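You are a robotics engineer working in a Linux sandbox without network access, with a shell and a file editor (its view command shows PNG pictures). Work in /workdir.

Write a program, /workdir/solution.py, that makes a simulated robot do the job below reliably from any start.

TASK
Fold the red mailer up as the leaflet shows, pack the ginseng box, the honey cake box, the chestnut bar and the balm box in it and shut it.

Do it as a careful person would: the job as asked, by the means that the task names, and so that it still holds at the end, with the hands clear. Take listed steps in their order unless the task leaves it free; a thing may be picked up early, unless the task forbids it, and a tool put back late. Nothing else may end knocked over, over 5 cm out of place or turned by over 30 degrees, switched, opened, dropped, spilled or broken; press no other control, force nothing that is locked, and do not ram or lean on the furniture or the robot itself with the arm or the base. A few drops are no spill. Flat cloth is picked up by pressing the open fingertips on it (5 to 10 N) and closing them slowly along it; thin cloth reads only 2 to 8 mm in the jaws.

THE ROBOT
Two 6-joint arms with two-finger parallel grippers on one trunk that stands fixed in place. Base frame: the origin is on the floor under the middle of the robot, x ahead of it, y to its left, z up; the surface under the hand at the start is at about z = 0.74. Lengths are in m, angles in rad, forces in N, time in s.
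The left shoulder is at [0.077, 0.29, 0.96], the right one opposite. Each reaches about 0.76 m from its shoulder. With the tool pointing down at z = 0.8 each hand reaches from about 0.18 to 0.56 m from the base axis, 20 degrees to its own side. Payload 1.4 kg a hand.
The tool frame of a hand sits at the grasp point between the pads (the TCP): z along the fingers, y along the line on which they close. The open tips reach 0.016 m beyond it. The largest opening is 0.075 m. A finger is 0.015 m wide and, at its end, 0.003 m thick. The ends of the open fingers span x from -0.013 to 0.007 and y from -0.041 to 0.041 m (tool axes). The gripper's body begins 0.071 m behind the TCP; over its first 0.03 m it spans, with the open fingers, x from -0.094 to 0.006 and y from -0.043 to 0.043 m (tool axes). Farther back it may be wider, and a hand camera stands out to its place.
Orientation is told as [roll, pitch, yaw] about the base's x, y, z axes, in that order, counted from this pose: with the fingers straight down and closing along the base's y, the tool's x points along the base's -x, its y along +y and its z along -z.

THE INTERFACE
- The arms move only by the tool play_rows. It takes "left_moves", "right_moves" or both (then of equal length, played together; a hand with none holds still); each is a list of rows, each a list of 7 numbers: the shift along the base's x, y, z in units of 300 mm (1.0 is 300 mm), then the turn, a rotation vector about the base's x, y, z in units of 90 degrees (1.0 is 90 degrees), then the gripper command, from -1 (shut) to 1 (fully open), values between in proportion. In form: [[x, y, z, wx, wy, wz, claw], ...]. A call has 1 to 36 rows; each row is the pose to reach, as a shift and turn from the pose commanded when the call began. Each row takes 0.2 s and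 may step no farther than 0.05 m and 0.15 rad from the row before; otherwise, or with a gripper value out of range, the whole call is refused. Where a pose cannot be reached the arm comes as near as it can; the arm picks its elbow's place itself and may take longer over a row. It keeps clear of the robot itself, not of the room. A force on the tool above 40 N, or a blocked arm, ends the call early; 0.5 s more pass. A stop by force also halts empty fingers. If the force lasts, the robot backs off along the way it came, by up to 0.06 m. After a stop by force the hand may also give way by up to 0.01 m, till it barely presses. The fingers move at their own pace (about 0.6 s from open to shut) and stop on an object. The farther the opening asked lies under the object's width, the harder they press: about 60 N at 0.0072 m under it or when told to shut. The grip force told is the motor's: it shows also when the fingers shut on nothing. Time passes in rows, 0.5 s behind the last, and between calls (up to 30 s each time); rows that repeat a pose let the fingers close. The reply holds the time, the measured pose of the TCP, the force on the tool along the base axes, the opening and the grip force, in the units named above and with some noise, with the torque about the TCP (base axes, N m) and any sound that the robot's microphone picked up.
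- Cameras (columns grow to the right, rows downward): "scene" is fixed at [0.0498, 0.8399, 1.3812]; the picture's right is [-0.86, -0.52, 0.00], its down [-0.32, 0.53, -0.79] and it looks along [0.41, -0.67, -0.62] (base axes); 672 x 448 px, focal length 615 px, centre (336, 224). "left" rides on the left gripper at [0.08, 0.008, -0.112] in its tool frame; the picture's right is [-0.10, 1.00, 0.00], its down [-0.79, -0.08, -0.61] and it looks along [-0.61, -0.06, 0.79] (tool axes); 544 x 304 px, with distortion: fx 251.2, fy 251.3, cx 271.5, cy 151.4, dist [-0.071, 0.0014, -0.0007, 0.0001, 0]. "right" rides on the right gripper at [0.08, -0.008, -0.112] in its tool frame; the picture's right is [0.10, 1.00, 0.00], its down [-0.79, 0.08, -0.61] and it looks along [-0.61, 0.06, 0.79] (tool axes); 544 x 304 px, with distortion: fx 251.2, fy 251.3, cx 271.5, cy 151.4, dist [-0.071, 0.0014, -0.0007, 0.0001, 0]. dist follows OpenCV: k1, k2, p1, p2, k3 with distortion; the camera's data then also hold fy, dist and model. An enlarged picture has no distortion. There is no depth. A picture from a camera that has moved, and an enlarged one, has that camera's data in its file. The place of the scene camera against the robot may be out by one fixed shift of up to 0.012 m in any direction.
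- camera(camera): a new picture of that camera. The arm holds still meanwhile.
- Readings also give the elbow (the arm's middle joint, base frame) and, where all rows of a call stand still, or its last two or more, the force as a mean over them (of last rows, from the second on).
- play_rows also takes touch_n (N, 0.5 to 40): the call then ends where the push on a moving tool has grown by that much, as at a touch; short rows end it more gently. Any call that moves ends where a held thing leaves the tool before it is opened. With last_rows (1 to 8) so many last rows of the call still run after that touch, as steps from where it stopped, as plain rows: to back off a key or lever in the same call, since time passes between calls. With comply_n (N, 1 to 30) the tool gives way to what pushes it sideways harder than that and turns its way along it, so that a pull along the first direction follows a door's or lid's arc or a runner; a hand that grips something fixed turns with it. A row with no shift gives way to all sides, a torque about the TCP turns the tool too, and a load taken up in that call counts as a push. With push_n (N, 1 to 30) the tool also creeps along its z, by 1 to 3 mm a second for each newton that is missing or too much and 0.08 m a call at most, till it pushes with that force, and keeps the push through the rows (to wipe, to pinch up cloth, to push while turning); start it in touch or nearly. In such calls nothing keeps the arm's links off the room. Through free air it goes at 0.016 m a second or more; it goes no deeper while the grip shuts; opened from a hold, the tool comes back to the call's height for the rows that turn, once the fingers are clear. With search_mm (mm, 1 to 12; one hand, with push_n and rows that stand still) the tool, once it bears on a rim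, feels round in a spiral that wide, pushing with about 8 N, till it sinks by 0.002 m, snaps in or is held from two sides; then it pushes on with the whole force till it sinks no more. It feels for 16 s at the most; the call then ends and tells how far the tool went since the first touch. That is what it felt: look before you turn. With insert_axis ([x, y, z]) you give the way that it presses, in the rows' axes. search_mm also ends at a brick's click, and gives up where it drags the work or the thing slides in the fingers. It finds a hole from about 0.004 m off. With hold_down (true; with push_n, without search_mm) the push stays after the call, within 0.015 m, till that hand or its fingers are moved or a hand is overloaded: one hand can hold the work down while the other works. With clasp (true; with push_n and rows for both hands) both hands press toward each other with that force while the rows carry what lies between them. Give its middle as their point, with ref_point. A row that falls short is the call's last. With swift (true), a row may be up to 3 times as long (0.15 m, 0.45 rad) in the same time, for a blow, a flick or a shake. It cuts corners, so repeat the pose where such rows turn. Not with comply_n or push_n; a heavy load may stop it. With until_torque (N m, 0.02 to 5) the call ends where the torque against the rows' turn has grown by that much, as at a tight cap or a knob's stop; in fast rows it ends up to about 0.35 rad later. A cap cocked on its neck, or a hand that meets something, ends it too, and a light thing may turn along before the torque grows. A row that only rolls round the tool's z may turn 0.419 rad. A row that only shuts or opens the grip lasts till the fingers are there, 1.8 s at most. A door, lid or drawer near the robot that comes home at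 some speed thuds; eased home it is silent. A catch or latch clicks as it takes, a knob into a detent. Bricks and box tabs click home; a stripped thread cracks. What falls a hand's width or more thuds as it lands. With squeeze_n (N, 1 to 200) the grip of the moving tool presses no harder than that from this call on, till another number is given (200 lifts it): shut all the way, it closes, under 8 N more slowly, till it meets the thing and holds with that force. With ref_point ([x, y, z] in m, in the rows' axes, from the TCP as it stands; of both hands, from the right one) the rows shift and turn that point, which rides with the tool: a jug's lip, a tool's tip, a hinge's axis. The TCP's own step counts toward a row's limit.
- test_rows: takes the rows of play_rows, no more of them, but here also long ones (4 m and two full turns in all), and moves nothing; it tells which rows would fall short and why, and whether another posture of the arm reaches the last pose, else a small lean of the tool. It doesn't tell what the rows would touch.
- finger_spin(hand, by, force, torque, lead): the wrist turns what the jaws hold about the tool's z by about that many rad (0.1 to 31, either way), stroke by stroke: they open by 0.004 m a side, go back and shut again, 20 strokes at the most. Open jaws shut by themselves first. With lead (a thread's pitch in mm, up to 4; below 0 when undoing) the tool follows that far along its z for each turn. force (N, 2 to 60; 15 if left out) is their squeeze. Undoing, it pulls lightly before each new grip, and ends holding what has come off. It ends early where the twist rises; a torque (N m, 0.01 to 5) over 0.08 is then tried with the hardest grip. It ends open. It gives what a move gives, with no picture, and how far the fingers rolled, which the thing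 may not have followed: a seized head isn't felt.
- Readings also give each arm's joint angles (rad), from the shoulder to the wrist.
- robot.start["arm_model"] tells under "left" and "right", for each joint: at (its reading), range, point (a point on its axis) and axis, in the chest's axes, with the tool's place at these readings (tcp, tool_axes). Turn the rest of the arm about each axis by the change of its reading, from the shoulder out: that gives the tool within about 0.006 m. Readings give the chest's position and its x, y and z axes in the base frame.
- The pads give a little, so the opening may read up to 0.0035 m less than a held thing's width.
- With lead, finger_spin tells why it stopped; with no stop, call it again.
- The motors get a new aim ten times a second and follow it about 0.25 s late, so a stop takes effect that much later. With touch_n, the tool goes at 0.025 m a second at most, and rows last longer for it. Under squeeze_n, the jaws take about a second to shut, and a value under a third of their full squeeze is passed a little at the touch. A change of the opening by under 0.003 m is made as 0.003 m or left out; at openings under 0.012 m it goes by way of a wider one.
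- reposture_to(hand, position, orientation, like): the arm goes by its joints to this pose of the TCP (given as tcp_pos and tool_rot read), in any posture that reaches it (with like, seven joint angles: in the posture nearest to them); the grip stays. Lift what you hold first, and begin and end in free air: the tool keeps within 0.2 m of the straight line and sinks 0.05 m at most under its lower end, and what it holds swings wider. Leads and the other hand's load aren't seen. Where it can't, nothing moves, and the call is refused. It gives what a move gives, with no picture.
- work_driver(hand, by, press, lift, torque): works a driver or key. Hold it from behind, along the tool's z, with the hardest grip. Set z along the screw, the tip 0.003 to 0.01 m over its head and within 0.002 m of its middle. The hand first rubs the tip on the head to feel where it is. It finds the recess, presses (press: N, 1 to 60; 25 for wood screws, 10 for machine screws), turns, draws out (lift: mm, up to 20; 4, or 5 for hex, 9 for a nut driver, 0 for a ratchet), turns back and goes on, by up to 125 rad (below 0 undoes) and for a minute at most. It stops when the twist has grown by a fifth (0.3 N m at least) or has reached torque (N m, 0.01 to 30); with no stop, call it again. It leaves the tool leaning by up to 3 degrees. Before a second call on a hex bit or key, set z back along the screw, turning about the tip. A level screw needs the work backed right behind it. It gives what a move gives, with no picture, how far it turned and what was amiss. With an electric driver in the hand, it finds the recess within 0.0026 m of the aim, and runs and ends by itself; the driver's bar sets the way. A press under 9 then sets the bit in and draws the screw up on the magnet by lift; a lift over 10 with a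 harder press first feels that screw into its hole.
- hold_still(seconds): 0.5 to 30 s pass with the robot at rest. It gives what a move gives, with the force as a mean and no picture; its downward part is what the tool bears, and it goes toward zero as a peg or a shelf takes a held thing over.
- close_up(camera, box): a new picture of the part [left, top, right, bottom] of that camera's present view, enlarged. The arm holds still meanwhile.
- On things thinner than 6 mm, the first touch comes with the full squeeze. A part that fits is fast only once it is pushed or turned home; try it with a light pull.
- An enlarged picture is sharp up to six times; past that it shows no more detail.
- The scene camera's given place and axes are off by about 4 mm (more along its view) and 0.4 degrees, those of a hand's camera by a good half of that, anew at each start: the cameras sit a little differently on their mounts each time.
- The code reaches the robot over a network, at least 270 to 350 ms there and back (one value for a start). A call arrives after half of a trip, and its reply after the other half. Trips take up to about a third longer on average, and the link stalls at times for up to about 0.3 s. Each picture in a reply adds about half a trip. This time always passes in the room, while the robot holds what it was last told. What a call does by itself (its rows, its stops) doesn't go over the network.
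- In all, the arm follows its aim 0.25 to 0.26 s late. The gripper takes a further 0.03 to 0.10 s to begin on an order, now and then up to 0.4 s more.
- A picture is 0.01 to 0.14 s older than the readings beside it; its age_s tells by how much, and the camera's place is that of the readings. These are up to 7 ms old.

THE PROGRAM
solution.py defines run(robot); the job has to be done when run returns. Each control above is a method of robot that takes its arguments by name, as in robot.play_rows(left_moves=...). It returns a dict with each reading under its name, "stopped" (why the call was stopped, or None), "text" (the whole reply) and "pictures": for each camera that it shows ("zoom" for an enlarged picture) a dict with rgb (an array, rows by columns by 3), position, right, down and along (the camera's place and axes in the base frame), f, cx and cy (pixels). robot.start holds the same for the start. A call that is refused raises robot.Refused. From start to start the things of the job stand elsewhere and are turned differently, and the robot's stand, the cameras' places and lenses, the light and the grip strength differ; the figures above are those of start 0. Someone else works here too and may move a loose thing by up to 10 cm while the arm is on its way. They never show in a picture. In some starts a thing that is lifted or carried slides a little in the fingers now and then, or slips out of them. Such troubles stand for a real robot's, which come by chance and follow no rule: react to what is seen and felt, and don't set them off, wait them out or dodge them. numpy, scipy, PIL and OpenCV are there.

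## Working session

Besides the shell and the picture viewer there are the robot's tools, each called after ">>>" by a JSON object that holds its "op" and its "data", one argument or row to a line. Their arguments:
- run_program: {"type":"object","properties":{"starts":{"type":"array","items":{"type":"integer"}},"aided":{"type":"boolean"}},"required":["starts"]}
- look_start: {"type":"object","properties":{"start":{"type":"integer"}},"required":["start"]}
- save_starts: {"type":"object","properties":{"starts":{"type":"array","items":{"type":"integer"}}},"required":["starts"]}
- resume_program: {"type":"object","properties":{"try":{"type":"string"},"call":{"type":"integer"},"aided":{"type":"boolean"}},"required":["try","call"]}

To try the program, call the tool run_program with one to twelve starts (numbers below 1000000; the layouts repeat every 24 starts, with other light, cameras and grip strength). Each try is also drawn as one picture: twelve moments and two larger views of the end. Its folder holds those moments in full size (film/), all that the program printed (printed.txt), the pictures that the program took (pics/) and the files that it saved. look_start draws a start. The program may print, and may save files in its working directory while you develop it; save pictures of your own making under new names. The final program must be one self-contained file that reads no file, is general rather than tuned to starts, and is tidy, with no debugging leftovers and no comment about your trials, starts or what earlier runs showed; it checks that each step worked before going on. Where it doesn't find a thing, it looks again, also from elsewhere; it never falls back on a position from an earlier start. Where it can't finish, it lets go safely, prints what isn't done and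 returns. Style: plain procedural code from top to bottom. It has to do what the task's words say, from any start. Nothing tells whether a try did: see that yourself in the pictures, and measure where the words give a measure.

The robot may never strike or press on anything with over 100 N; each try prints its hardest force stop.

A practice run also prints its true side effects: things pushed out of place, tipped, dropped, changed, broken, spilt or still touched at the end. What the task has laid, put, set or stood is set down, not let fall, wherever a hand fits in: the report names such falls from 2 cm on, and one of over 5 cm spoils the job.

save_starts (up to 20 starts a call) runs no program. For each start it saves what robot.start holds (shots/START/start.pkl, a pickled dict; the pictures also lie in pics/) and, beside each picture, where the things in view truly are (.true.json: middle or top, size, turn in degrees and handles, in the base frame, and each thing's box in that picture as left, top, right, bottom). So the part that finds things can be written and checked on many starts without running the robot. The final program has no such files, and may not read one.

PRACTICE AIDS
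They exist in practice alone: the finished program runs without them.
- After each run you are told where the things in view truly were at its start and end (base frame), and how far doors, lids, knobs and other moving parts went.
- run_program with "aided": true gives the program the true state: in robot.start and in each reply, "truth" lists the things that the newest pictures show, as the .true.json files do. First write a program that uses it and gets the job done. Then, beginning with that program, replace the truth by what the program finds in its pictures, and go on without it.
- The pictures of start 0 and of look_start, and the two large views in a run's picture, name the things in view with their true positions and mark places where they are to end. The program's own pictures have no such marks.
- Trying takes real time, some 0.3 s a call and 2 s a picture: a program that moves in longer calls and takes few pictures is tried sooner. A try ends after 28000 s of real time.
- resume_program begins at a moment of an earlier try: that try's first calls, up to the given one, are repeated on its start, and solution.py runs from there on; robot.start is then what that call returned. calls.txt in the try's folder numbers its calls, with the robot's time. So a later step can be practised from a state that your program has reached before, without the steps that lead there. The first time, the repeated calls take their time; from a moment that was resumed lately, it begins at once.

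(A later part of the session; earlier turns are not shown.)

View /workdir/tmp/inbox_062.png

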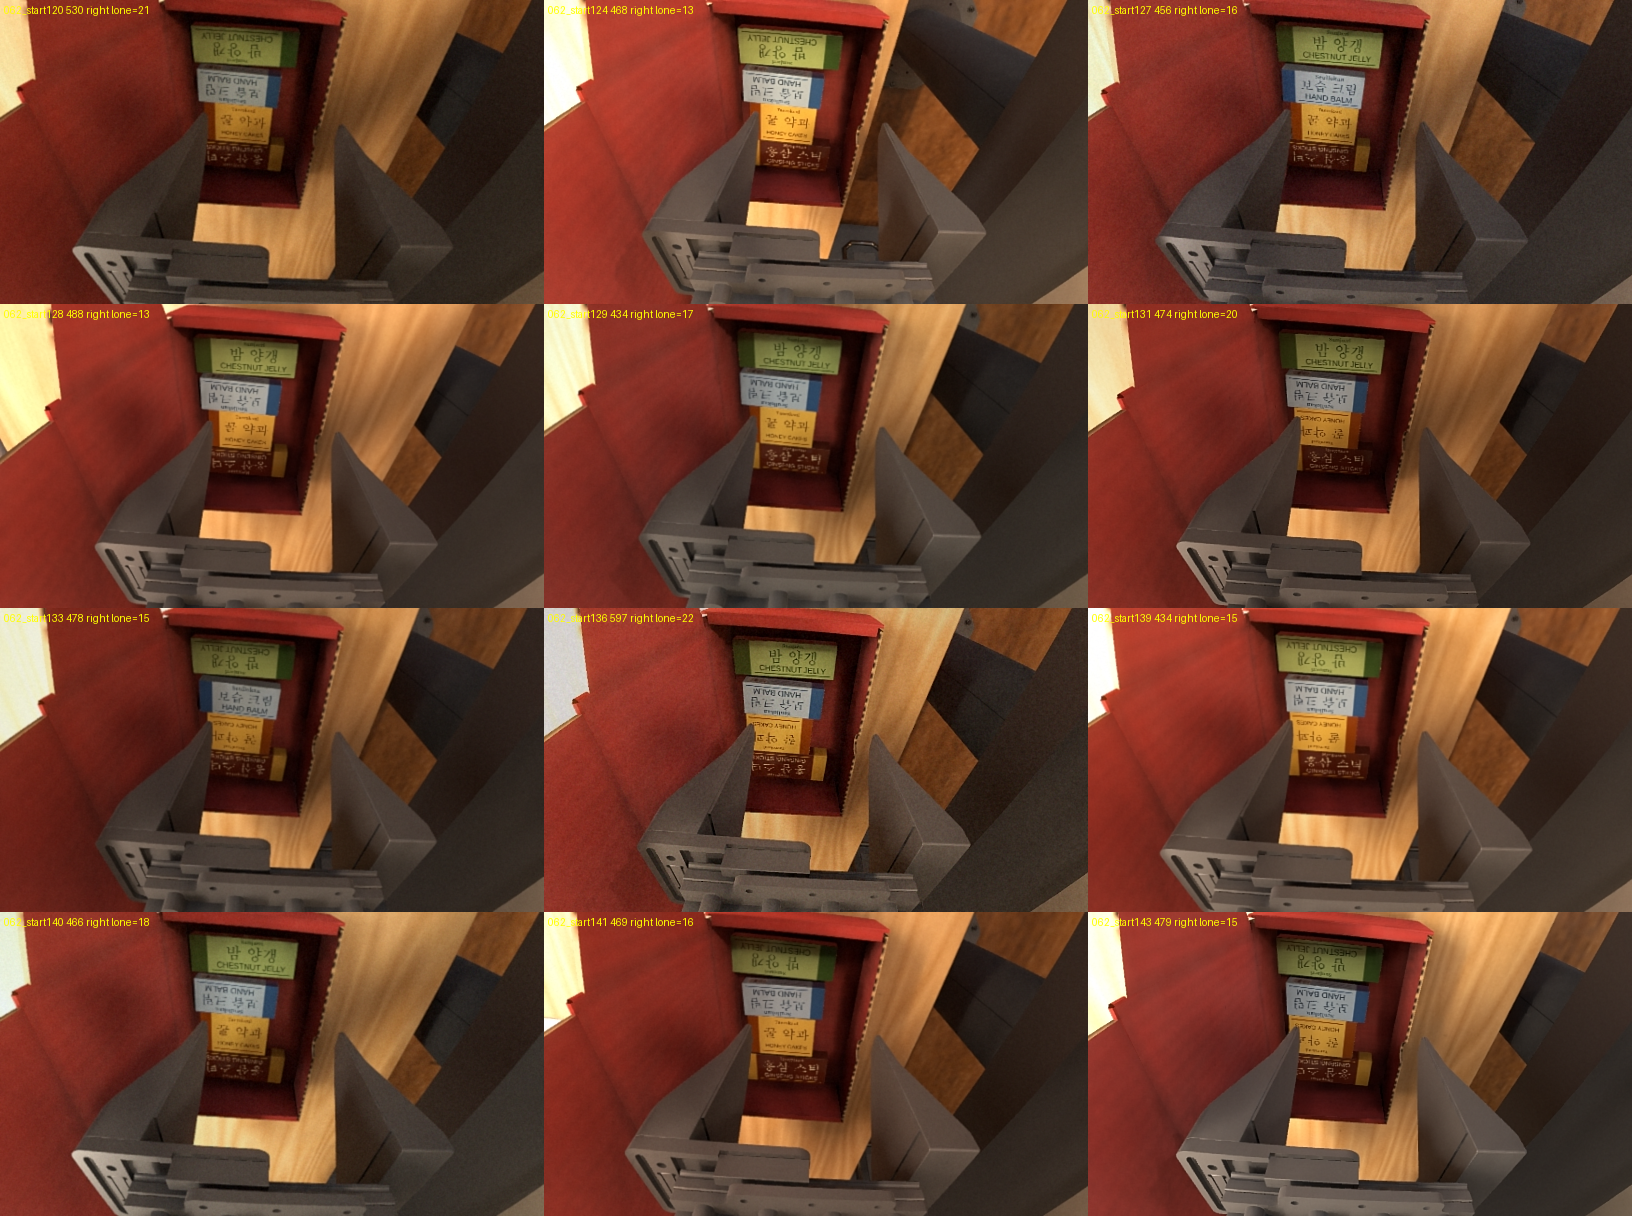

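>>> {"op": "run_program", "data": {
  "starts": [121,122,123,125,126,130,132,134,135,137,138,142]
}}

```text
start 121: the program ran to its end; ended at 1124 s after 517 calls; force stops 0; side effects: none; picture: runs/063_start121/film.png
truly, at the start (base frame, m): red mailer middle [0.386, -0.005, 0.741], turned -101.0 degrees; ginseng box middle [0.338, 0.414, 0.749], turned 51.0 degrees; red mailer inside top [0.39, -0.005, 0.743], turned -101.0 degrees; honey cake box middle [0.509, 0.345, 0.749], turned -76.0 degrees; chestnut bar middle [0.357, -0.369, 0.748], turned 150.0 degrees; balm box middle [0.644, -0.298, 0.749], turned -138.0 degrees; red mailer right wall top middle [0.352, -0.176, 0.741], turned to 0.0 degrees (shut 90.0, open 0.0); red mailer right outer wall middle [0.359, -0.142, 0.741], turned to 0.0 degrees (shut 90.0, open 0.0); red mailer right inner wall middle [0.345, -0.21, 0.741], turned to 0.0 degrees (shut 90.0, open 0.0); red mailer right back ear middle [0.455, -0.156, 0.741], turned to 0.0 degrees (shut 90.0, open 0.0); red mailer right front ear middle [0.265, -0.118, 0.741], turned to -0.0 degrees (shut 90.0, open 0.0); red mailer left front ear middle [0.318, 0.147, 0.741], turned to -0.0 degrees (shut 90.0, open 0.0); red mailer left outer wall middle [0.414, 0.133, 0.741], turned to 0.0 degrees (shut 90.0, open 0.0); red mailer left wall top middle [0.42, 0.167, 0.741], turned to 0.0 degrees (shut 90.0, open 0.0); red mailer back wall middle [0.482, -0.024, 0.741], turned to -0.0 degrees (shut 90.0, open 0.0); red mailer left inner wall middle [0.427, 0.201, 0.741], turned to 0.0 degrees (shut 90.0, open 0.0)
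truly, at the end (base frame, m): red mailer left wall top middle [0.391, 0.114, 0.805], turned to 88.0 degrees (shut 90.0, open 0.0); red mailer right wall top middle [0.371, -0.096, 0.805], turned to 89.7 degrees (shut 90.0, open 0.0); red mailer left outer wall middle [0.391, 0.117, 0.773], turned to 89.6 degrees (shut 90.0, open 0.0); green lead middle [0.397, -0.575, 0.743]; red mailer left inner wall middle [0.39, 0.11, 0.774], turned to 91.4 degrees (shut 90.0, open 0.0); red mailer left lid wing middle [0.39, 0.105, 0.779], turned to 91.1 degrees (shut 90.0, open 0.0); red mailer right outer wall middle [0.371, -0.099, 0.773], turned to 89.6 degrees (shut 90.0, open 0.0); red mailer right inner wall middle [0.371, -0.092, 0.774], turned to 89.6 degrees (shut 90.0, open 0.0); red mailer right lid wing middle [0.372, -0.087, 0.779], turned to 90.0 degrees (shut 90.0, open 0.0); green plug middle [0.503, -0.549, 0.746], turned -90.0 degrees; red plug middle [0.398, -0.641, 0.746], turned -90.0 degrees; red lead middle [0.292, -0.667, 0.743]; green plug middle [0.503, -0.601, 0.746], turned -90.0 degrees; red mailer lid middle [0.382, 0.009, 0.802], turned to 91.3 degrees (shut 90.0, open 0.0); red mailer front wall middle [0.314, 0.015, 0.773], turned to 89.4 degrees (shut 90.0, open 0.0); red mailer tuck flap middle [0.317, 0.015, 0.772], turned to 88.2 degrees (shut 90.0, open 0.0)
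truly, parts that move: red mailer right wall top turns from 90 (shut) to 0 (open) degrees: 0 at the start, -0.1 to 90.3 on the way, 89.7 at the end; red mailer right outer wall turns from 90 (shut) to 0 (open) degrees: 0 at the start, 0 to 90.4 on the way, 89.6 at the end; red mailer right inner wall turns from 90 (shut) to 0 (open) degrees: 0 at the start, 0 to 105.4 on the way, 89.6 at the end; red mailer right back ear turns from 90 (shut) to 0 (open) degrees: 0 at the start, -24.7 to 149.9 on the way, 89.6 at the end; red mailer right front ear turns from 90 (shut) to 0 (open) degrees: -0 at the start, -6.5 to 151.9 on the way, 89.6 at the end; red mailer left front ear turns from 90 (shut) to 0 (open) degrees: -0 at the start, -6.5 to 151 on the way, 89.6 at the end; red mailer left outer wall turns from 90 (shut) to 0 (open) degrees: 0 at the start, -0.1 to 90.4 on the way, 89.6 at the end; red mailer left wall top turns from 90 (shut) to 0 (open) degrees: 0 at the start, -0.1 to 99.4 on the way, 88 at the end
The mailer is folded, packed and shut.

start 122: the program ran to its end; ended at 1194 s after 531 calls; force stops 0; side effects: none; picture: runs/063_start122/film.png
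truly, at the start (base frame, m): red mailer middle [0.298, -0.003, 0.741], turned -77.0 degrees; ginseng box middle [0.423, 0.474, 0.749], turned 144.0 degrees; red mailer inside top [0.302, -0.003, 0.743], turned -77.0 degrees; honey cake box middle [0.345, 0.336, 0.749], turned 105.0 degrees; chestnut bar middle [0.325, -0.359, 0.748], turned 124.0 degrees; balm box middle [0.556, -0.227, 0.749], turned -12.0 degrees; red mailer right outer wall middle [0.33, -0.14, 0.741], turned to 0.0 degrees (shut 90.0, open 0.0); red mailer right wall top middle [0.338, -0.174, 0.741], turned to 0.0 degrees (shut 90.0, open 0.0); red mailer right front ear middle [0.234, -0.157, 0.741], turned to -0.0 degrees (shut 90.0, open 0.0); red mailer right inner wall middle [0.345, -0.207, 0.741], turned to 0.0 degrees (shut 90.0, open 0.0); red mailer right back ear middle [0.423, -0.113, 0.741], turned to 0.0 degrees (shut 90.0, open 0.0); red mailer front wall middle [0.203, -0.026, 0.741], turned to 0.0 degrees (shut 90.0, open 0.0); red mailer back wall middle [0.393, 0.019, 0.741], turned to -0.0 degrees (shut 90.0, open 0.0); red mailer left wall top middle [0.258, 0.167, 0.741], turned to 0.0 degrees (shut 90.0, open 0.0); red mailer left inner wall middle [0.25, 0.2, 0.741], turned to 0.0 degrees (shut 90.0, open 0.0); red mailer left outer wall middle [0.266, 0.133, 0.741], turned to 0.0 degrees (shut 90.0, open 0.0)
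truly, at the end (base frame, m): red mailer left wall top middle [0.385, 0.114, 0.805], turned to 88.2 degrees (shut 90.0, open 0.0); red mailer right wall top middle [0.364, -0.095, 0.805], turned to 87.6 degrees (shut 90.0, open 0.0); red mailer left outer wall middle [0.385, 0.117, 0.773], turned to 89.6 degrees (shut 90.0, open 0.0); red mailer left inner wall middle [0.384, 0.11, 0.774], turned to 91.1 degrees (shut 90.0, open 0.0); red mailer left lid wing middle [0.384, 0.106, 0.779], turned to 90.0 degrees (shut 90.0, open 0.0); red mailer right outer wall middle [0.364, -0.099, 0.773], turned to 89.6 degrees (shut 90.0, open 0.0); red mailer right inner wall middle [0.364, -0.091, 0.774], turned to 91.8 degrees (shut 90.0, open 0.0); red mailer right lid wing middle [0.365, -0.087, 0.779], turned to 89.1 degrees (shut 90.0, open 0.0); mailer leaflet middle [0.636, 0.376, 0.873], turned -89.0 degrees; green lead middle [0.347, -0.625, 0.743]; green plug middle [0.453, -0.599, 0.746], turned -90.0 degrees; red mailer lid middle [0.375, 0.009, 0.802], turned to 91.5 degrees (shut 90.0, open 0.0); red mailer front wall middle [0.308, 0.016, 0.773], turned to 89.4 degrees (shut 90.0, open 0.0); red mailer tuck flap middle [0.311, 0.016, 0.772], turned to 88.1 degrees (shut 90.0, open 0.0); green plug middle [0.453, -0.651, 0.746], turned -90.0 degrees; red plug middle [0.348, -0.691, 0.746], turned -90.0 degrees
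truly, parts that move: red mailer right outer wall turns from 90 (shut) to 0 (open) degrees: 0 at the start, -0.1 to 90.4 on the way, 89.6 at the end; red mailer right wall top turns from 90 (shut) to 0 (open) degrees: 0 at the start, -0.1 to 99.3 on the way, 87.6 at the end; red mailer right front ear turns from 90 (shut) to 0 (open) degrees: -0 at the start, -8.9 to 152.2 on the way, 89.6 at the end; red mailer right inner wall turns from 90 (shut) to 0 (open) degrees: 0 at the start, 0 to 110.7 on the way, 91.8 at the end; red mailer right back ear turns from 90 (shut) to 0 (open) degrees: 0 at the start, -24.1 to 149.7 on the way, 89.6 at the end; red mailer front wall turns from 90 (shut) to 0 (open) degrees: 0 at the start, 0 to 139.1 on the way, 89.4 at the end; red mailer back wall turns from 90 (shut) to 0 (open) degrees: -0 at the start, -0 to 91.2 on the way, 90.5 at the end; red mailer left wall top turns from 90 (shut) to 0 (open) degrees: 0 at the start, -0.1 to 99.2 on the way, 88.2 at the end
The mailer is folded, packed and shut.

start 123: the program ran to its end; ended at 1114 s after 497 calls; force stops 0; side effects: none; picture: runs/063_start123/film.png
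truly, at the start (base frame, m): red mailer middle [0.404, 0.015, 0.741], turned -120.0 degrees; ginseng box middle [0.495, 0.322, 0.749], turned -164.0 degrees; red mailer inside top [0.408, 0.013, 0.743], turned -120.0 degrees; honey cake box middle [0.333, 0.414, 0.749], turned 158.0 degrees; chestnut bar middle [0.457, -0.37, 0.748], turned -7.0 degrees; balm box middle [0.566, -0.268, 0.749], turned -164.0 degrees; red mailer left front ear middle [0.387, 0.18, 0.741], turned to -0.0 degrees (shut 90.0, open 0.0); red mailer right wall top middle [0.318, -0.137, 0.741], turned to 0.0 degrees (shut 90.0, open 0.0); red mailer right outer wall middle [0.335, -0.107, 0.741], turned to 0.0 degrees (shut 90.0, open 0.0); red mailer right inner wall middle [0.301, -0.167, 0.741], turned to 0.0 degrees (shut 90.0, open 0.0); red mailer right back ear middle [0.422, -0.15, 0.741], turned to 0.0 degrees (shut 90.0, open 0.0); red mailer front wall middle [0.319, 0.063, 0.741], turned to 0.0 degrees (shut 90.0, open 0.0); red mailer left outer wall middle [0.473, 0.137, 0.741], turned to 0.0 degrees (shut 90.0, open 0.0); red mailer left wall top middle [0.49, 0.167, 0.741], turned to 0.0 degrees (shut 90.0, open 0.0); red mailer right front ear middle [0.254, -0.054, 0.741], turned to -0.0 degrees (shut 90.0, open 0.0); red mailer left inner wall middle [0.507, 0.197, 0.741], turned to 0.0 degrees (shut 90.0, open 0.0)
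truly, at the end (base frame, m): red mailer left wall top middle [0.385, 0.12, 0.805], turned to 87.5 degrees (shut 90.0, open 0.0); red mailer right wall top middle [0.37, -0.09, 0.805], turned to 89.7 degrees (shut 90.0, open 0.0); red mailer left outer wall middle [0.385, 0.123, 0.773], turned to 89.6 degrees (shut 90.0, open 0.0); red mailer left inner wall middle [0.385, 0.116, 0.774], turned to 91.8 degrees (shut 90.0, open 0.0); red mailer left lid wing middle [0.384, 0.111, 0.779], turned to 91.3 degrees (shut 90.0, open 0.0); red mailer right outer wall middle [0.37, -0.093, 0.773], turned to 89.6 degrees (shut 90.0, open 0.0); red mailer right inner wall middle [0.371, -0.086, 0.774], turned to 89.6 degrees (shut 90.0, open 0.0); red mailer right lid wing middle [0.371, -0.081, 0.779], turned to 91.5 degrees (shut 90.0, open 0.0); green lead middle [0.397, -0.625, 0.743]; green plug middle [0.503, -0.599, 0.746], turned -90.0 degrees; red mailer lid middle [0.378, 0.015, 0.802], turned to 91.0 degrees (shut 90.0, open 0.0); red mailer front wall middle [0.311, 0.02, 0.773], turned to 89.3 degrees (shut 90.0, open 0.0); red mailer tuck flap middle [0.314, 0.019, 0.772], turned to 88.6 degrees (shut 90.0, open 0.0); mailer leaflet middle [0.689, 0.376, 0.873], turned -89.0 degrees; red plug middle [0.398, -0.691, 0.746], turned -90.0 degrees; green plug middle [0.503, -0.651, 0.746], turned -90.0 degrees
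truly, parts that move: red mailer left front ear turns from 90 (shut) to 0 (open) degrees: -0 at the start, -6.3 to 152.5 on the way, 89.6 at the end; red mailer right wall top turns from 90 (shut) to 0 (open) degrees: 0 at the start, -0.1 to 90.2 on the way, 89.7 at the end; red mailer right outer wall turns from 90 (shut) to 0 (open) degrees: 0 at the start, -0.1 to 90.4 on the way, 89.6 at the end; red mailer right inner wall turns from 90 (shut) to 0 (open) degrees: 0 at the start, 0 to 104.7 on the way, 89.6 at the end; red mailer right back ear turns from 90 (shut) to 0 (open) degrees: 0 at the start, -27.8 to 149.9 on the way, 89.6 at the end; red mailer front wall turns from 90 (shut) to 0 (open) degrees: 0 at the start, 0 to 137.9 on the way, 89.3 at the end; red mailer left outer wall turns from 90 (shut) to 0 (open) degrees: 0 at the start, -0.1 to 90.4 on the way, 89.6 at the end; red mailer left wall top turns from 90 (shut) to 0 (open) degrees: 0 at the start, -0.2 to 99.2 on the way, 87.5 at the end
The mailer is folded, packed and shut.

start 125: the program ran to its end; ended at 1221 s after 559 calls; force stops 0; side effects: none; picture: runs/063_start125/film.png
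truly, at the start (base frame, m): red mailer middle [0.389, 0.006, 0.741], turned -77.0 degrees; ginseng box middle [0.296, 0.407, 0.749], turned 102.0 degrees; red mailer inside top [0.393, 0.007, 0.743], turned -77.0 degrees; honey cake box middle [0.452, 0.342, 0.749], turned 100.0 degrees; chestnut bar middle [0.638, -0.144, 0.748], turned 173.0 degrees; balm box middle [0.618, -0.306, 0.749], turned 162.0 degrees; red mailer left outer wall middle [0.357, 0.142, 0.741], turned to 0.0 degrees (shut 90.0, open 0.0); red mailer left wall top middle [0.349, 0.176, 0.741], turned to 0.0 degrees (shut 90.0, open 0.0); red mailer left inner wall middle [0.341, 0.209, 0.741], turned to 0.0 degrees (shut 90.0, open 0.0); red mailer left back ear middle [0.452, 0.159, 0.741], turned to 0.0 degrees (shut 90.0, open 0.0); red mailer left front ear middle [0.264, 0.114, 0.741], turned to -0.0 degrees (shut 90.0, open 0.0); red mailer back wall middle [0.485, 0.029, 0.741], turned to -0.0 degrees (shut 90.0, open 0.0); red mailer front wall middle [0.294, -0.017, 0.741], turned to 0.0 degrees (shut 90.0, open 0.0); red mailer left lid wing middle [0.552, 0.169, 0.741], turned to 0.0 degrees (shut 90.0, open 0.0); green lead middle [0.397, -0.575, 0.743]; red mailer lid middle [0.578, 0.051, 0.741], turned to -0.0 degrees (shut 90.0, open 0.0)
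truly, at the end (base frame, m): red mailer left wall top middle [0.383, 0.118, 0.805], turned to 87.6 degrees (shut 90.0, open 0.0); red mailer right wall top middle [0.359, -0.091, 0.805], turned to 88.8 degrees (shut 90.0, open 0.0); red mailer left outer wall middle [0.384, 0.122, 0.773], turned to 89.6 degrees (shut 90.0, open 0.0); red mailer left inner wall middle [0.383, 0.115, 0.774], turned to 91.7 degrees (shut 90.0, open 0.0); red mailer left lid wing middle [0.382, 0.109, 0.779], turned to 92.2 degrees (shut 90.0, open 0.0); red mailer right outer wall middle [0.359, -0.094, 0.773], turned to 89.6 degrees (shut 90.0, open 0.0); green lead middle [0.397, -0.575, 0.743]; red mailer right inner wall middle [0.36, -0.087, 0.774], turned to 90.6 degrees (shut 90.0, open 0.0); red mailer right lid wing middle [0.36, -0.082, 0.779], turned to 90.5 degrees (shut 90.0, open 0.0); green plug middle [0.503, -0.549, 0.746], turned -90.0 degrees; red plug middle [0.398, -0.641, 0.746], turned -90.0 degrees; red lead middle [0.292, -0.667, 0.743]; red mailer lid middle [0.372, 0.014, 0.802], turned to 90.9 degrees (shut 90.0, open 0.0); red mailer front wall middle [0.305, 0.021, 0.773], turned to 89.2 degrees (shut 90.0, open 0.0); green plug middle [0.503, -0.601, 0.746], turned -90.0 degrees; red mailer tuck flap middle [0.308, 0.021, 0.772], turned to 88.7 degrees (shut 90.0, open 0.0)
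truly, parts that move: red mailer left outer wall turns from 90 (shut) to 0 (open) degrees: 0 at the start, -0.1 to 90.4 on the way, 89.6 at the end; red mailer left wall top turns from 90 (shut) to 0 (open) degrees: 0 at the start, -0.2 to 99.5 on the way, 87.6 at the end; red mailer left inner wall turns from 90 (shut) to 0 (open) degrees: 0 at the start, 0 to 110.2 on the way, 91.7 at the end; red mailer left back ear turns from 90 (shut) to 0 (open) degrees: 0 at the start, -29.9 to 149.8 on the way, 89.6 at the end; red mailer left front ear turns from 90 (shut) to 0 (open) degrees: -0 at the start, -11.3 to 152.3 on the way, 89.6 at the end; red mailer back wall turns from 90 (shut) to 0 (open) degrees: -0 at the start, -0 to 91.2 on the way, 91.1 at the end; red mailer front wall turns from 90 (shut) to 0 (open) degrees: 0 at the start, -0.3 to 140.3 on the way, 89.2 at the end; red mailer left lid wing turns from 90 (shut) to 0 (open) degrees: 0 at the start, -0.4 to 155.2 on the way, 92.2 at the end
The mailer is folded, packed and shut.

start 126: the program ran to its end; ended at 276 s after 127 calls; force stops 0; side effects: none; picture: runs/063_start126/film.png
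truly, at the start (base frame, m): red mailer middle [0.454, -0.11, 0.741], turned -108.0 degrees; ginseng box middle [0.532, 0.359, 0.749], turned -130.0 degrees; red mailer inside top [0.458, -0.111, 0.743], turned -108.0 degrees; honey cake box middle [0.616, 0.18, 0.749], turned 103.0 degrees; chestnut bar middle [0.49, -0.419, 0.748], turned 160.0 degrees; balm box middle [0.649, -0.443, 0.749], turned 120.0 degrees; red mailer right front ear middle [0.321, -0.208, 0.741], turned to -0.0 degrees (shut 90.0, open 0.0); red mailer right outer wall middle [0.411, -0.243, 0.741], turned to 0.0 degrees (shut 90.0, open 0.0); red mailer right wall top middle [0.401, -0.276, 0.741], turned to 0.0 degrees (shut 90.0, open 0.0); red mailer right inner wall middle [0.39, -0.309, 0.741], turned to 0.0 degrees (shut 90.0, open 0.0); red mailer front wall middle [0.361, -0.08, 0.741], turned to 0.0 degrees (shut 90.0, open 0.0); red mailer right back ear middle [0.505, -0.268, 0.741], turned to 0.0 degrees (shut 90.0, open 0.0); red mailer back wall middle [0.548, -0.14, 0.741], turned to -0.0 degrees (shut 90.0, open 0.0); red mailer right lid wing middle [0.604, -0.285, 0.741], turned to 0.0 degrees (shut 90.0, open 0.0); red mailer left front ear middle [0.404, 0.048, 0.741], turned to -0.0 degrees (shut 90.0, open 0.0); red mailer left outer wall middle [0.497, 0.023, 0.741], turned to 0.0 degrees (shut 90.0, open 0.0)
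truly, at the end (base frame, m): red mailer middle [0.406, -0.018, 0.742], turned -105.0 degrees; ginseng box middle [0.532, 0.359, 0.749], turned -130.0 degrees; red mailer inside top [0.41, -0.019, 0.743], turned -105.0 degrees; honey cake box middle [0.595, 0.219, 0.749], turned 109.0 degrees; chestnut bar middle [0.49, -0.419, 0.748], turned 160.0 degrees; balm box middle [0.649, -0.443, 0.749], turned 120.0 degrees; red mailer right inner wall middle [0.351, -0.219, 0.742], turned to 0.1 degrees (shut 90.0, open 0.0); red mailer right wall top middle [0.36, -0.186, 0.742], turned to -0.1 degrees (shut 90.0, open 0.0); red mailer right front ear middle [0.302, -0.129, 0.771], turned to -0.7 degrees (shut 90.0, open 0.0); red mailer left front ear middle [0.373, 0.131, 0.771], turned to -0.7 degrees (shut 90.0, open 0.0); red mailer right outer wall middle [0.369, -0.153, 0.742], turned to 0.0 degrees (shut 90.0, open 0.0); red mailer right back ear middle [0.458, -0.172, 0.76], turned to 0.1 degrees (shut 90.0, open 0.0); red mailer right lid wing middle [0.538, -0.179, 0.82], turned to 0.3 degrees (shut 90.0, open 0.0); red mailer left inner wall middle [0.461, 0.184, 0.743], turned to 0.8 degrees (shut 90.0, open 0.0); red mailer left wall top middle [0.452, 0.151, 0.742], turned to 1.1 degrees (shut 90.0, open 0.0); red mailer left outer wall middle [0.443, 0.117, 0.742], turned to -0.0 degrees (shut 90.0, open 0.0)
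truly, parts that move: red mailer right front ear turns from 90 (shut) to 0 (open) degrees: -0 at the start, -6.6 to -0 on the way, -0.7 at the end; red mailer right outer wall turns from 90 (shut) to 0 (open) degrees: 0 at the start, 0 to 0.8 on the way, 0 at the end; red mailer right wall top turns from 90 (shut) to 0 (open) degrees: 0 at the start, -0.1 to 0 on the way, -0.1 at the end; red mailer right inner wall turns from 90 (shut) to 0 (open) degrees: 0 at the start, 0 to 0.1 on the way, 0.1 at the end; red mailer front wall turns from 90 (shut) to 0 (open) degrees: 0 at the start, 0 to 138 on the way, 82.2 at the end; red mailer right back ear turns from 90 (shut) to 0 (open) degrees: 0 at the start, 0 to 0.1 on the way, 0.1 at the end; red mailer back wall turns from 90 (shut) to 0 (open) degrees: -0 at the start, -0 to 81.5 on the way, 37.2 at the end; red mailer right lid wing turns from 90 (shut) to 0 (open) degrees: 0 at the start, 0 to 0.3 on the way, 0.3 at the end
Stopped: the front wall does not stay up. Not done: raising the front and back walls, folding the ears in, folding and locking the side walls, packing the items, folding the wings and the tuck flap, shutting the lid

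start 130: the program ran to its end; ended at 1262 s after 541 calls; force stops 0; side effects: none; picture: runs/063_start130/film.png
truly, at the start (base frame, m): red mailer middle [0.379, -0.14, 0.741], turned -61.0 degrees; ginseng box middle [0.344, 0.227, 0.749], turned 100.0 degrees; red mailer inside top [0.382, -0.138, 0.743], turned -61.0 degrees; honey cake box middle [0.451, 0.382, 0.749], turned -119.0 degrees; chestnut bar middle [0.463, -0.451, 0.748], turned -48.0 degrees; balm box middle [0.256, -0.371, 0.749], turned 132.0 degrees; red mailer left inner wall middle [0.278, 0.044, 0.741], turned to 0.0 degrees (shut 90.0, open 0.0); red mailer left wall top middle [0.294, 0.014, 0.741], turned to 0.0 degrees (shut 90.0, open 0.0); red mailer front wall middle [0.293, -0.187, 0.741], turned to 0.0 degrees (shut 90.0, open 0.0); red mailer left outer wall middle [0.311, -0.017, 0.741], turned to 0.0 degrees (shut 90.0, open 0.0); red mailer right front ear middle [0.359, -0.304, 0.741], turned to -0.0 degrees (shut 90.0, open 0.0); red mailer left front ear middle [0.229, -0.068, 0.741], turned to -0.0 degrees (shut 90.0, open 0.0); red mailer right outer wall middle [0.447, -0.262, 0.741], turned to 0.0 degrees (shut 90.0, open 0.0); red mailer left back ear middle [0.398, 0.025, 0.741], turned to 0.0 degrees (shut 90.0, open 0.0); red mailer right wall top middle [0.463, -0.293, 0.741], turned to 0.0 degrees (shut 90.0, open 0.0); red mailer back wall middle [0.465, -0.092, 0.741], turned to -0.0 degrees (shut 90.0, open 0.0)
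truly, at the end (base frame, m): red mailer left wall top middle [0.391, 0.115, 0.805], turned to 87.5 degrees (shut 90.0, open 0.0); red mailer right wall top middle [0.37, -0.095, 0.805], turned to 89.6 degrees (shut 90.0, open 0.0); red mailer left outer wall middle [0.391, 0.118, 0.773], turned to 89.6 degrees (shut 90.0, open 0.0); red mailer left inner wall middle [0.391, 0.111, 0.774], turned to 91.9 degrees (shut 90.0, open 0.0); red mailer left lid wing middle [0.39, 0.106, 0.779], turned to 91.3 degrees (shut 90.0, open 0.0); red mailer right outer wall middle [0.37, -0.098, 0.773], turned to 89.6 degrees (shut 90.0, open 0.0); red mailer right inner wall middle [0.37, -0.091, 0.774], turned to 89.7 degrees (shut 90.0, open 0.0); red mailer right lid wing middle [0.371, -0.086, 0.779], turned to 91.2 degrees (shut 90.0, open 0.0); mailer leaflet middle [0.628, 0.32, 0.873], turned -91.0 degrees; green lead middle [0.347, -0.675, 0.743]; red mailer lid middle [0.381, 0.01, 0.802], turned to 91.2 degrees (shut 90.0, open 0.0); red mailer front wall middle [0.314, 0.017, 0.773], turned to 89.4 degrees (shut 90.0, open 0.0); red mailer tuck flap middle [0.317, 0.016, 0.772], turned to 88.4 degrees (shut 90.0, open 0.0); green plug middle [0.453, -0.649, 0.746], turned -90.0 degrees; red mailer back wall middle [0.446, 0.003, 0.773], turned to 90.8 degrees (shut 90.0, open 0.0); green plug middle [0.453, -0.701, 0.746], turned -90.0 degrees
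truly, parts that move: red mailer left inner wall turns from 90 (shut) to 0 (open) degrees: 0 at the start, 0 to 109.4 on the way, 91.9 at the end; red mailer left wall top turns from 90 (shut) to 0 (open) degrees: 0 at the start, -0.2 to 99.3 on the way, 87.5 at the end; red mailer front wall turns from 90 (shut) to 0 (open) degrees: 0 at the start, 0 to 137.9 on the way, 89.4 at the end; red mailer left outer wall turns from 90 (shut) to 0 (open) degrees: 0 at the start, -0.1 to 90.4 on the way, 89.6 at the end; red mailer right front ear turns from 90 (shut) to 0 (open) degrees: -0 at the start, -6.3 to 151.6 on the way, 89.6 at the end; red mailer left front ear turns from 90 (shut) to 0 (open) degrees: -0 at the start, -6.3 to 151.7 on the way, 89.6 at the end; red mailer right outer wall turns from 90 (shut) to 0 (open) degrees: 0 at the start, 0 to 90.4 on the way, 89.6 at the end; red mailer left back ear turns from 90 (shut) to 0 (open) degrees: 0 at the start, -25.5 to 152.8 on the way, 89.6 at the end
The mailer is folded, packed and shut.

start 132: the program ran to its end; ended at 1160 s after 523 calls; force stops 0; side effects: none; picture: runs/063_start132/film.png
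truly, at the start (base frame, m): red mailer middle [0.324, -0.07, 0.741], turned -90.0 degrees; ginseng box middle [0.244, 0.278, 0.749], turned 104.0 degrees; red mailer inside top [0.328, -0.07, 0.743], turned -90.0 degrees; honey cake box middle [0.438, 0.292, 0.749], turned -36.0 degrees; chestnut bar middle [0.364, -0.455, 0.748], turned 127.0 degrees; balm box middle [0.479, -0.441, 0.749], turned -108.0 degrees; red mailer right outer wall middle [0.323, -0.21, 0.741], turned to 0.0 degrees (shut 90.0, open 0.0); red mailer left front ear middle [0.229, 0.066, 0.741], turned to -0.0 degrees (shut 90.0, open 0.0); red mailer right wall top middle [0.323, -0.245, 0.741], turned to 0.0 degrees (shut 90.0, open 0.0); red mailer left outer wall middle [0.325, 0.07, 0.741], turned to 0.0 degrees (shut 90.0, open 0.0); red mailer right back ear middle [0.42, -0.206, 0.741], turned to 0.0 degrees (shut 90.0, open 0.0); red mailer right inner wall middle [0.323, -0.279, 0.741], turned to 0.0 degrees (shut 90.0, open 0.0); red mailer left wall top middle [0.326, 0.105, 0.741], turned to 0.0 degrees (shut 90.0, open 0.0); red mailer front wall middle [0.226, -0.069, 0.741], turned to 0.0 degrees (shut 90.0, open 0.0); red mailer right front ear middle [0.226, -0.204, 0.741], turned to -0.0 degrees (shut 90.0, open 0.0); red mailer left inner wall middle [0.326, 0.139, 0.741], turned to 0.0 degrees (shut 90.0, open 0.0)
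truly, at the end (base frame, m): red mailer left wall top middle [0.381, 0.116, 0.805], turned to 87.6 degrees (shut 90.0, open 0.0); red mailer right wall top middle [0.364, -0.093, 0.805], turned to 89.9 degrees (shut 90.0, open 0.0); red mailer left outer wall middle [0.381, 0.12, 0.773], turned to 89.6 degrees (shut 90.0, open 0.0); red mailer left inner wall middle [0.381, 0.112, 0.774], turned to 91.7 degrees (shut 90.0, open 0.0); red mailer left lid wing middle [0.38, 0.108, 0.779], turned to 89.4 degrees (shut 90.0, open 0.0); red mailer right outer wall middle [0.364, -0.097, 0.773], turned to 89.6 degrees (shut 90.0, open 0.0); red mailer right inner wall middle [0.364, -0.09, 0.773], turned to 89.5 degrees (shut 90.0, open 0.0); red mailer right lid wing middle [0.365, -0.085, 0.779], turned to 89.9 degrees (shut 90.0, open 0.0); green lead middle [0.347, -0.625, 0.743]; mailer leaflet middle [0.631, 0.381, 0.873], turned -90.0 degrees; green plug middle [0.453, -0.599, 0.746], turned -90.0 degrees; red mailer lid middle [0.373, 0.011, 0.802], turned to 91.3 degrees (shut 90.0, open 0.0); red mailer front wall middle [0.306, 0.017, 0.773], turned to 89.4 degrees (shut 90.0, open 0.0); red mailer tuck flap middle [0.309, 0.017, 0.772], turned to 88.2 degrees (shut 90.0, open 0.0); green plug middle [0.453, -0.651, 0.746], turned -90.0 degrees; red plug middle [0.348, -0.691, 0.746], turned -90.0 degrees
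truly, parts that move: red mailer right outer wall turns from 90 (shut) to 0 (open) degrees: 0 at the start, 0 to 90.4 on the way, 89.6 at the end; red mailer left front ear turns from 90 (shut) to 0 (open) degrees: -0 at the start, -4.5 to 91 on the way, 89.6 at the end; red mailer right wall top turns from 90 (shut) to 0 (open) degrees: 0 at the start, -0.1 to 90.4 on the way, 89.9 at the end; red mailer left outer wall turns from 90 (shut) to 0 (open) degrees: 0 at the start, -0.1 to 90.4 on the way, 89.6 at the end; red mailer right back ear turns from 90 (shut) to 0 (open) degrees: 0 at the start, -18 to 152.7 on the way, 89.6 at the end; red mailer right inner wall turns from 90 (shut) to 0 (open) degrees: 0 at the start, 0 to 109.1 on the way, 89.5 at the end; red mailer left wall top turns from 90 (shut) to 0 (open) degrees: 0 at the start, -0.1 to 99 on the way, 87.6 at the end; red mailer front wall turns from 90 (shut) to 0 (open) degrees: 0 at the start, 0 to 136.9 on the way, 89.4 at the end
The mailer is folded, packed and shut.

start 134: the program ran to its end; ended at 1122 s after 504 calls; force stops 0; side effects: none; picture: runs/063_start134/film.png
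truly, at the start (base frame, m): red mailer middle [0.371, -0.005, 0.741], turned -87.0 degrees; ginseng box middle [0.35, 0.323, 0.749], turned 115.0 degrees; red mailer inside top [0.374, -0.004, 0.743], turned -87.0 degrees; honey cake box middle [0.474, 0.348, 0.749], turned -3.0 degrees; chestnut bar middle [0.419, -0.356, 0.748], turned -17.0 degrees; balm box middle [0.591, -0.282, 0.749], turned -93.0 degrees; red mailer left front ear middle [0.267, 0.125, 0.741], turned to -0.0 degrees (shut 90.0, open 0.0); red mailer left wall top middle [0.361, 0.17, 0.741], turned to 0.0 degrees (shut 90.0, open 0.0); red mailer left outer wall middle [0.363, 0.135, 0.741], turned to 0.0 degrees (shut 90.0, open 0.0); red mailer left inner wall middle [0.359, 0.204, 0.741], turned to 0.0 degrees (shut 90.0, open 0.0); red mailer right front ear middle [0.281, -0.144, 0.741], turned to -0.0 degrees (shut 90.0, open 0.0); red mailer front wall middle [0.273, -0.01, 0.741], turned to 0.0 degrees (shut 90.0, open 0.0); red mailer right outer wall middle [0.378, -0.144, 0.741], turned to 0.0 degrees (shut 90.0, open 0.0); red mailer left back ear middle [0.46, 0.135, 0.741], turned to 0.0 degrees (shut 90.0, open 0.0); red mailer right wall top middle [0.38, -0.179, 0.741], turned to 0.0 degrees (shut 90.0, open 0.0); red mailer right inner wall middle [0.382, -0.214, 0.741], turned to 0.0 degrees (shut 90.0, open 0.0)
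truly, at the end (base frame, m): ginseng box middle [0.345, 0.14, 0.749], turned 175.0 degrees; red mailer left wall top middle [0.391, 0.107, 0.805], turned to 87.3 degrees (shut 90.0, open 0.0); red mailer right wall top middle [0.365, -0.101, 0.805], turned to 89.4 degrees (shut 90.0, open 0.0); red mailer left outer wall middle [0.392, 0.111, 0.773], turned to 89.6 degrees (shut 90.0, open 0.0); red mailer right outer wall middle [0.365, -0.105, 0.773], turned to 89.6 degrees (shut 90.0, open 0.0); red mailer left inner wall middle [0.391, 0.104, 0.774], turned to 92.0 degrees (shut 90.0, open 0.0); red mailer left lid wing middle [0.391, 0.1, 0.779], turned to 89.5 degrees (shut 90.0, open 0.0); red mailer right inner wall middle [0.366, -0.098, 0.774], turned to 90.0 degrees (shut 90.0, open 0.0); red mailer right lid wing middle [0.367, -0.093, 0.779], turned to 89.7 degrees (shut 90.0, open 0.0); green lead middle [0.397, -0.625, 0.743]; green plug middle [0.503, -0.599, 0.746], turned -90.0 degrees; red mailer front wall middle [0.312, 0.011, 0.773], turned to 89.4 degrees (shut 90.0, open 0.0); red mailer lid middle [0.379, 0.003, 0.802], turned to 91.5 degrees (shut 90.0, open 0.0); red mailer tuck flap middle [0.315, 0.011, 0.772], turned to 88.0 degrees (shut 90.0, open 0.0); mailer leaflet middle [0.691, 0.368, 0.873], turned -90.0 degrees; red plug middle [0.398, -0.691, 0.746], turned -90.0 degrees
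truly, parts that move: red mailer left front ear turns from 90 (shut) to 0 (open) degrees: -0 at the start, -3.3 to 152.6 on the way, 89.6 at the end; red mailer left wall top turns from 90 (shut) to 0 (open) degrees: 0 at the start, -0.1 to 99.3 on the way, 87.3 at the end; red mailer left outer wall turns from 90 (shut) to 0 (open) degrees: 0 at the start, -0.1 to 90.4 on the way, 89.6 at the end; red mailer left inner wall turns from 90 (shut) to 0 (open) degrees: 0 at the start, 0 to 109.9 on the way, 92 at the end; red mailer right front ear turns from 90 (shut) to 0 (open) degrees: -0 at the start, -3.3 to 90.8 on the way, 89.6 at the end; red mailer front wall turns from 90 (shut) to 0 (open) degrees: 0 at the start, 0 to 136.1 on the way, 89.4 at the end; red mailer right outer wall turns from 90 (shut) to 0 (open) degrees: 0 at the start, 0 to 90.4 on the way, 89.6 at the end; red mailer left back ear turns from 90 (shut) to 0 (open) degrees: 0 at the start, -23.6 to 148.8 on the way, 89.6 at the end
The mailer is folded, packed and shut.

start 135: the program ran to its end; ended at 1283 s after 546 calls; force stops 0; side effects: none; picture: runs/063_start135/film.png
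truly, at the start (base frame, m): red mailer middle [0.431, -0.093, 0.741], turned -108.0 degrees; ginseng box middle [0.488, 0.276, 0.749], turned 34.0 degrees; red mailer inside top [0.435, -0.094, 0.743], turned -108.0 degrees; honey cake box middle [0.358, 0.439, 0.749], turned 168.0 degrees; chestnut bar middle [0.373, -0.432, 0.748], turned -118.0 degrees; balm box middle [0.53, -0.423, 0.749], turned -53.0 degrees; red mailer right front ear middle [0.298, -0.192, 0.741], turned to -0.0 degrees (shut 90.0, open 0.0); red mailer right outer wall middle [0.388, -0.227, 0.741], turned to 0.0 degrees (shut 90.0, open 0.0); red mailer right wall top middle [0.378, -0.26, 0.741], turned to 0.0 degrees (shut 90.0, open 0.0); red mailer right inner wall middle [0.367, -0.293, 0.741], turned to 0.0 degrees (shut 90.0, open 0.0); red mailer front wall middle [0.338, -0.064, 0.741], turned to 0.0 degrees (shut 90.0, open 0.0); red mailer right back ear middle [0.482, -0.251, 0.741], turned to 0.0 degrees (shut 90.0, open 0.0); red mailer back wall middle [0.524, -0.123, 0.741], turned to -0.0 degrees (shut 90.0, open 0.0); red mailer right lid wing middle [0.581, -0.268, 0.741], turned to 0.0 degrees (shut 90.0, open 0.0); red mailer left front ear middle [0.38, 0.065, 0.741], turned to -0.0 degrees (shut 90.0, open 0.0); red mailer left outer wall middle [0.473, 0.04, 0.741], turned to 0.0 degrees (shut 90.0, open 0.0)
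truly, at the end (base frame, m): red mailer right wall top middle [0.362, -0.105, 0.805], turned to 89.9 degrees (shut 90.0, open 0.0); red mailer left wall top middle [0.389, 0.103, 0.805], turned to 88.4 degrees (shut 90.0, open 0.0); red mailer right outer wall middle [0.362, -0.109, 0.773], turned to 89.6 degrees (shut 90.0, open 0.0); red mailer left outer wall middle [0.389, 0.107, 0.773], turned to 89.6 degrees (shut 90.0, open 0.0); red mailer right inner wall middle [0.363, -0.102, 0.773], turned to 89.4 degrees (shut 90.0, open 0.0); red mailer right lid wing middle [0.363, -0.097, 0.779], turned to 90.9 degrees (shut 90.0, open 0.0); red mailer left inner wall middle [0.389, 0.099, 0.774], turned to 90.9 degrees (shut 90.0, open 0.0); red mailer left lid wing middle [0.388, 0.095, 0.779], turned to 90.2 degrees (shut 90.0, open 0.0); mailer leaflet middle [0.666, 0.339, 0.873], turned -88.0 degrees; red mailer front wall middle [0.309, 0.007, 0.773], turned to 89.4 degrees (shut 90.0, open 0.0); red mailer lid middle [0.376, -0.001, 0.802], turned to 91.4 degrees (shut 90.0, open 0.0); red mailer tuck flap middle [0.313, 0.007, 0.772], turned to 88.2 degrees (shut 90.0, open 0.0); green lead middle [0.397, -0.675, 0.743]; green plug middle [0.503, -0.649, 0.746], turned -90.0 degrees; red mailer back wall middle [0.441, -0.01, 0.773], turned to 90.7 degrees (shut 90.0, open 0.0)
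truly, parts that move: red mailer right front ear turns from 90 (shut) to 0 (open) degrees: -0 at the start, -6.9 to 154.7 on the way, 89.6 at the end; red mailer right outer wall turns from 90 (shut) to 0 (open) degrees: 0 at the start, 0 to 90.4 on the way, 89.6 at the end; red mailer right wall top turns from 90 (shut) to 0 (open) degrees: 0 at the start, -0.1 to 99.4 on the way, 89.9 at the end; red mailer right inner wall turns from 90 (shut) to 0 (open) degrees: 0 at the start, 0 to 106.4 on the way, 89.4 at the end; red mailer front wall turns from 90 (shut) to 0 (open) degrees: 0 at the start, 0 to 138.2 on the way, 89.4 at the end; red mailer right back ear turns from 90 (shut) to 0 (open) degrees: 0 at the start, -12.7 to 150.7 on the way, 89.6 at the end; red mailer back wall turns from 90 (shut) to 0 (open) degrees: -0 at the start, -0 to 142 on the way, 90.7 at the end; red mailer right lid wing turns from 90 (shut) to 0 (open) degrees: 0 at the start, -9.8 to 152.9 on the way, 90.9 at the end
The mailer is folded, packed and shut.

start 137: the program ran to its end; ended at 1212 s after 516 calls; force stops 0; side effects: none; picture: runs/063_start137/film.png
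truly, at the start (base frame, m): red mailer middle [0.433, 0.107, 0.741], turned -122.0 degrees; ginseng box middle [0.366, 0.396, 0.749], turned 25.0 degrees; red mailer inside top [0.436, 0.105, 0.743], turned -122.0 degrees; honey cake box middle [0.534, 0.432, 0.749], turned -94.0 degrees; chestnut bar middle [0.434, -0.227, 0.748], turned 101.0 degrees; balm box middle [0.629, -0.208, 0.749], turned -19.0 degrees; red mailer front wall middle [0.35, 0.159, 0.742], turned to 0.0 degrees (shut 90.0, open 0.0); red mailer left front ear middle [0.423, 0.273, 0.741], turned to -0.0 degrees (shut 90.0, open 0.0); red mailer right inner wall middle [0.321, -0.07, 0.742], turned to 0.0 degrees (shut 90.0, open 0.0); red mailer right front ear middle [0.279, 0.045, 0.742], turned to 0.0 degrees (shut 90.0, open 0.0); red mailer right wall top middle [0.34, -0.041, 0.742], turned to 0.0 degrees (shut 90.0, open 0.0); red mailer right outer wall middle [0.358, -0.011, 0.742], turned to 0.0 degrees (shut 90.0, open 0.0); red mailer left outer wall middle [0.508, 0.226, 0.741], turned to 0.0 degrees (shut 90.0, open 0.0); red mailer left wall top middle [0.526, 0.255, 0.741], turned to 0.0 degrees (shut 90.0, open 0.0); red mailer right back ear middle [0.443, -0.058, 0.741], turned to 0.0 degrees (shut 90.0, open 0.0); red mailer left inner wall middle [0.545, 0.284, 0.741], turned to 0.0 degrees (shut 90.0, open 0.0)
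truly, at the end (base frame, m): red mailer left wall top middle [0.387, 0.118, 0.805], turned to 89.2 degrees (shut 90.0, open 0.0); red mailer right wall top middle [0.369, -0.092, 0.805], turned to 89.4 degrees (shut 90.0, open 0.0); green lead middle [0.447, -0.525, 0.743]; red mailer left outer wall middle [0.387, 0.121, 0.773], turned to 89.6 degrees (shut 90.0, open 0.0); red mailer left inner wall middle [0.386, 0.114, 0.774], turned to 90.2 degrees (shut 90.0, open 0.0); red mailer left lid wing middle [0.386, 0.109, 0.779], turned to 90.9 degrees (shut 90.0, open 0.0); red mailer right outer wall middle [0.369, -0.095, 0.773], turned to 89.6 degrees (shut 90.0, open 0.0); red mailer right inner wall middle [0.369, -0.088, 0.774], turned to 90.0 degrees (shut 90.0, open 0.0); red mailer right lid wing middle [0.37, -0.084, 0.779], turned to 90.4 degrees (shut 90.0, open 0.0); red lead middle [0.342, -0.617, 0.743]; red plug middle [0.448, -0.591, 0.746], turned -90.0 degrees; red plug middle [0.448, -0.643, 0.746], turned -90.0 degrees; red mailer lid middle [0.379, 0.013, 0.802], turned to 91.2 degrees (shut 90.0, open 0.0); red mailer front wall middle [0.311, 0.018, 0.773], turned to 89.4 degrees (shut 90.0, open 0.0); red mailer tuck flap middle [0.314, 0.018, 0.772], turned to 88.4 degrees (shut 90.0, open 0.0); red mailer back wall middle [0.444, 0.007, 0.773], turned to 90.8 degrees (shut 90.0, open 0.0)
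truly, parts that move: red mailer front wall turns from 90 (shut) to 0 (open) degrees: 0 at the start, 0 to 139.5 on the way, 89.4 at the end; red mailer left front ear turns from 90 (shut) to 0 (open) degrees: -0 at the start, -9.5 to 150.5 on the way, 89.6 at the end; red mailer right inner wall turns from 90 (shut) to 0 (open) degrees: 0 at the start, 0 to 90 on the way, 90 at the end; red mailer right front ear turns from 90 (shut) to 0 (open) degrees: 0 at the start, -9.5 to 153.9 on the way, 89.6 at the end; red mailer right wall top turns from 90 (shut) to 0 (open) degrees: 0 at the start, -0.1 to 89.8 on the way, 89.4 at the end; red mailer right outer wall turns from 90 (shut) to 0 (open) degrees: 0 at the start, 0 to 90.4 on the way, 89.6 at the end; red mailer left outer wall turns from 90 (shut) to 0 (open) degrees: 0 at the start, -0.1 to 90.4 on the way, 89.6 at the end; red mailer left wall top turns from 90 (shut) to 0 (open) degrees: 0 at the start, -0.2 to 99 on the way, 89.2 at the end
The mailer is folded, packed and shut.

start 138: the program ran to its end; ended at 1342 s after 602 calls; force stops 1, the hardest at 40 N; side effects: none; picture: runs/063_start138/film.png
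truly, at the start (base frame, m): red mailer middle [0.317, -0.143, 0.741], turned -85.0 degrees; ginseng box middle [0.324, 0.3, 0.749], turned 167.0 degrees; red mailer inside top [0.321, -0.142, 0.743], turned -85.0 degrees; honey cake box middle [0.441, 0.139, 0.749], turned 179.0 degrees; chestnut bar middle [0.555, -0.375, 0.748], turned -54.0 degrees; balm box middle [0.381, -0.444, 0.749], turned 13.0 degrees; red mailer left inner wall middle [0.3, 0.066, 0.741], turned to 0.0 degrees (shut 90.0, open 0.0); red mailer left wall top middle [0.303, 0.031, 0.741], turned to 0.0 degrees (shut 90.0, open 0.0); red mailer right outer wall middle [0.329, -0.282, 0.741], turned to 0.0 degrees (shut 90.0, open 0.0); red mailer right wall top middle [0.331, -0.317, 0.741], turned to 0.0 degrees (shut 90.0, open 0.0); red mailer left outer wall middle [0.305, -0.003, 0.741], turned to 0.0 degrees (shut 90.0, open 0.0); red mailer right inner wall middle [0.334, -0.351, 0.741], turned to 0.0 degrees (shut 90.0, open 0.0); red mailer right front ear middle [0.232, -0.285, 0.741], turned to -0.0 degrees (shut 90.0, open 0.0); red mailer left front ear middle [0.209, -0.016, 0.741], turned to -0.0 degrees (shut 90.0, open 0.0); red mailer right back ear middle [0.425, -0.269, 0.741], turned to 0.0 degrees (shut 90.0, open 0.0); red mailer left back ear middle [0.402, 0.0, 0.741], turned to 0.0 degrees (shut 90.0, open 0.0)
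truly, at the end (base frame, m): red mailer left wall top middle [0.383, 0.115, 0.805], turned to 89.4 degrees (shut 90.0, open 0.0); red mailer right wall top middle [0.367, -0.095, 0.805], turned to 89.7 degrees (shut 90.0, open 0.0); red mailer left outer wall middle [0.383, 0.118, 0.773], turned to 89.6 degrees (shut 90.0, open 0.0); red mailer left lid wing middle [0.382, 0.107, 0.779], turned to 89.5 degrees (shut 90.0, open 0.0); red mailer left inner wall middle [0.382, 0.111, 0.774], turned to 89.9 degrees (shut 90.0, open 0.0); red mailer right outer wall middle [0.367, -0.098, 0.773], turned to 89.6 degrees (shut 90.0, open 0.0); red mailer right inner wall middle [0.367, -0.091, 0.774], turned to 89.7 degrees (shut 90.0, open 0.0); red mailer right lid wing middle [0.367, -0.087, 0.779], turned to 89.1 degrees (shut 90.0, open 0.0); mailer leaflet middle [0.629, 0.285, 0.873], turned -87.0 degrees; red mailer lid middle [0.375, 0.01, 0.802], turned to 90.9 degrees (shut 90.0, open 0.0); red mailer front wall middle [0.308, 0.015, 0.773], turned to 89.3 degrees (shut 90.0, open 0.0); red mailer tuck flap middle [0.311, 0.015, 0.772], turned to 88.7 degrees (shut 90.0, open 0.0); red mailer back wall middle [0.44, 0.005, 0.773], turned to 91.1 degrees (shut 90.0, open 0.0); green lead middle [0.347, -0.725, 0.743]; green plug middle [0.453, -0.699, 0.746], turned -90.0 degrees
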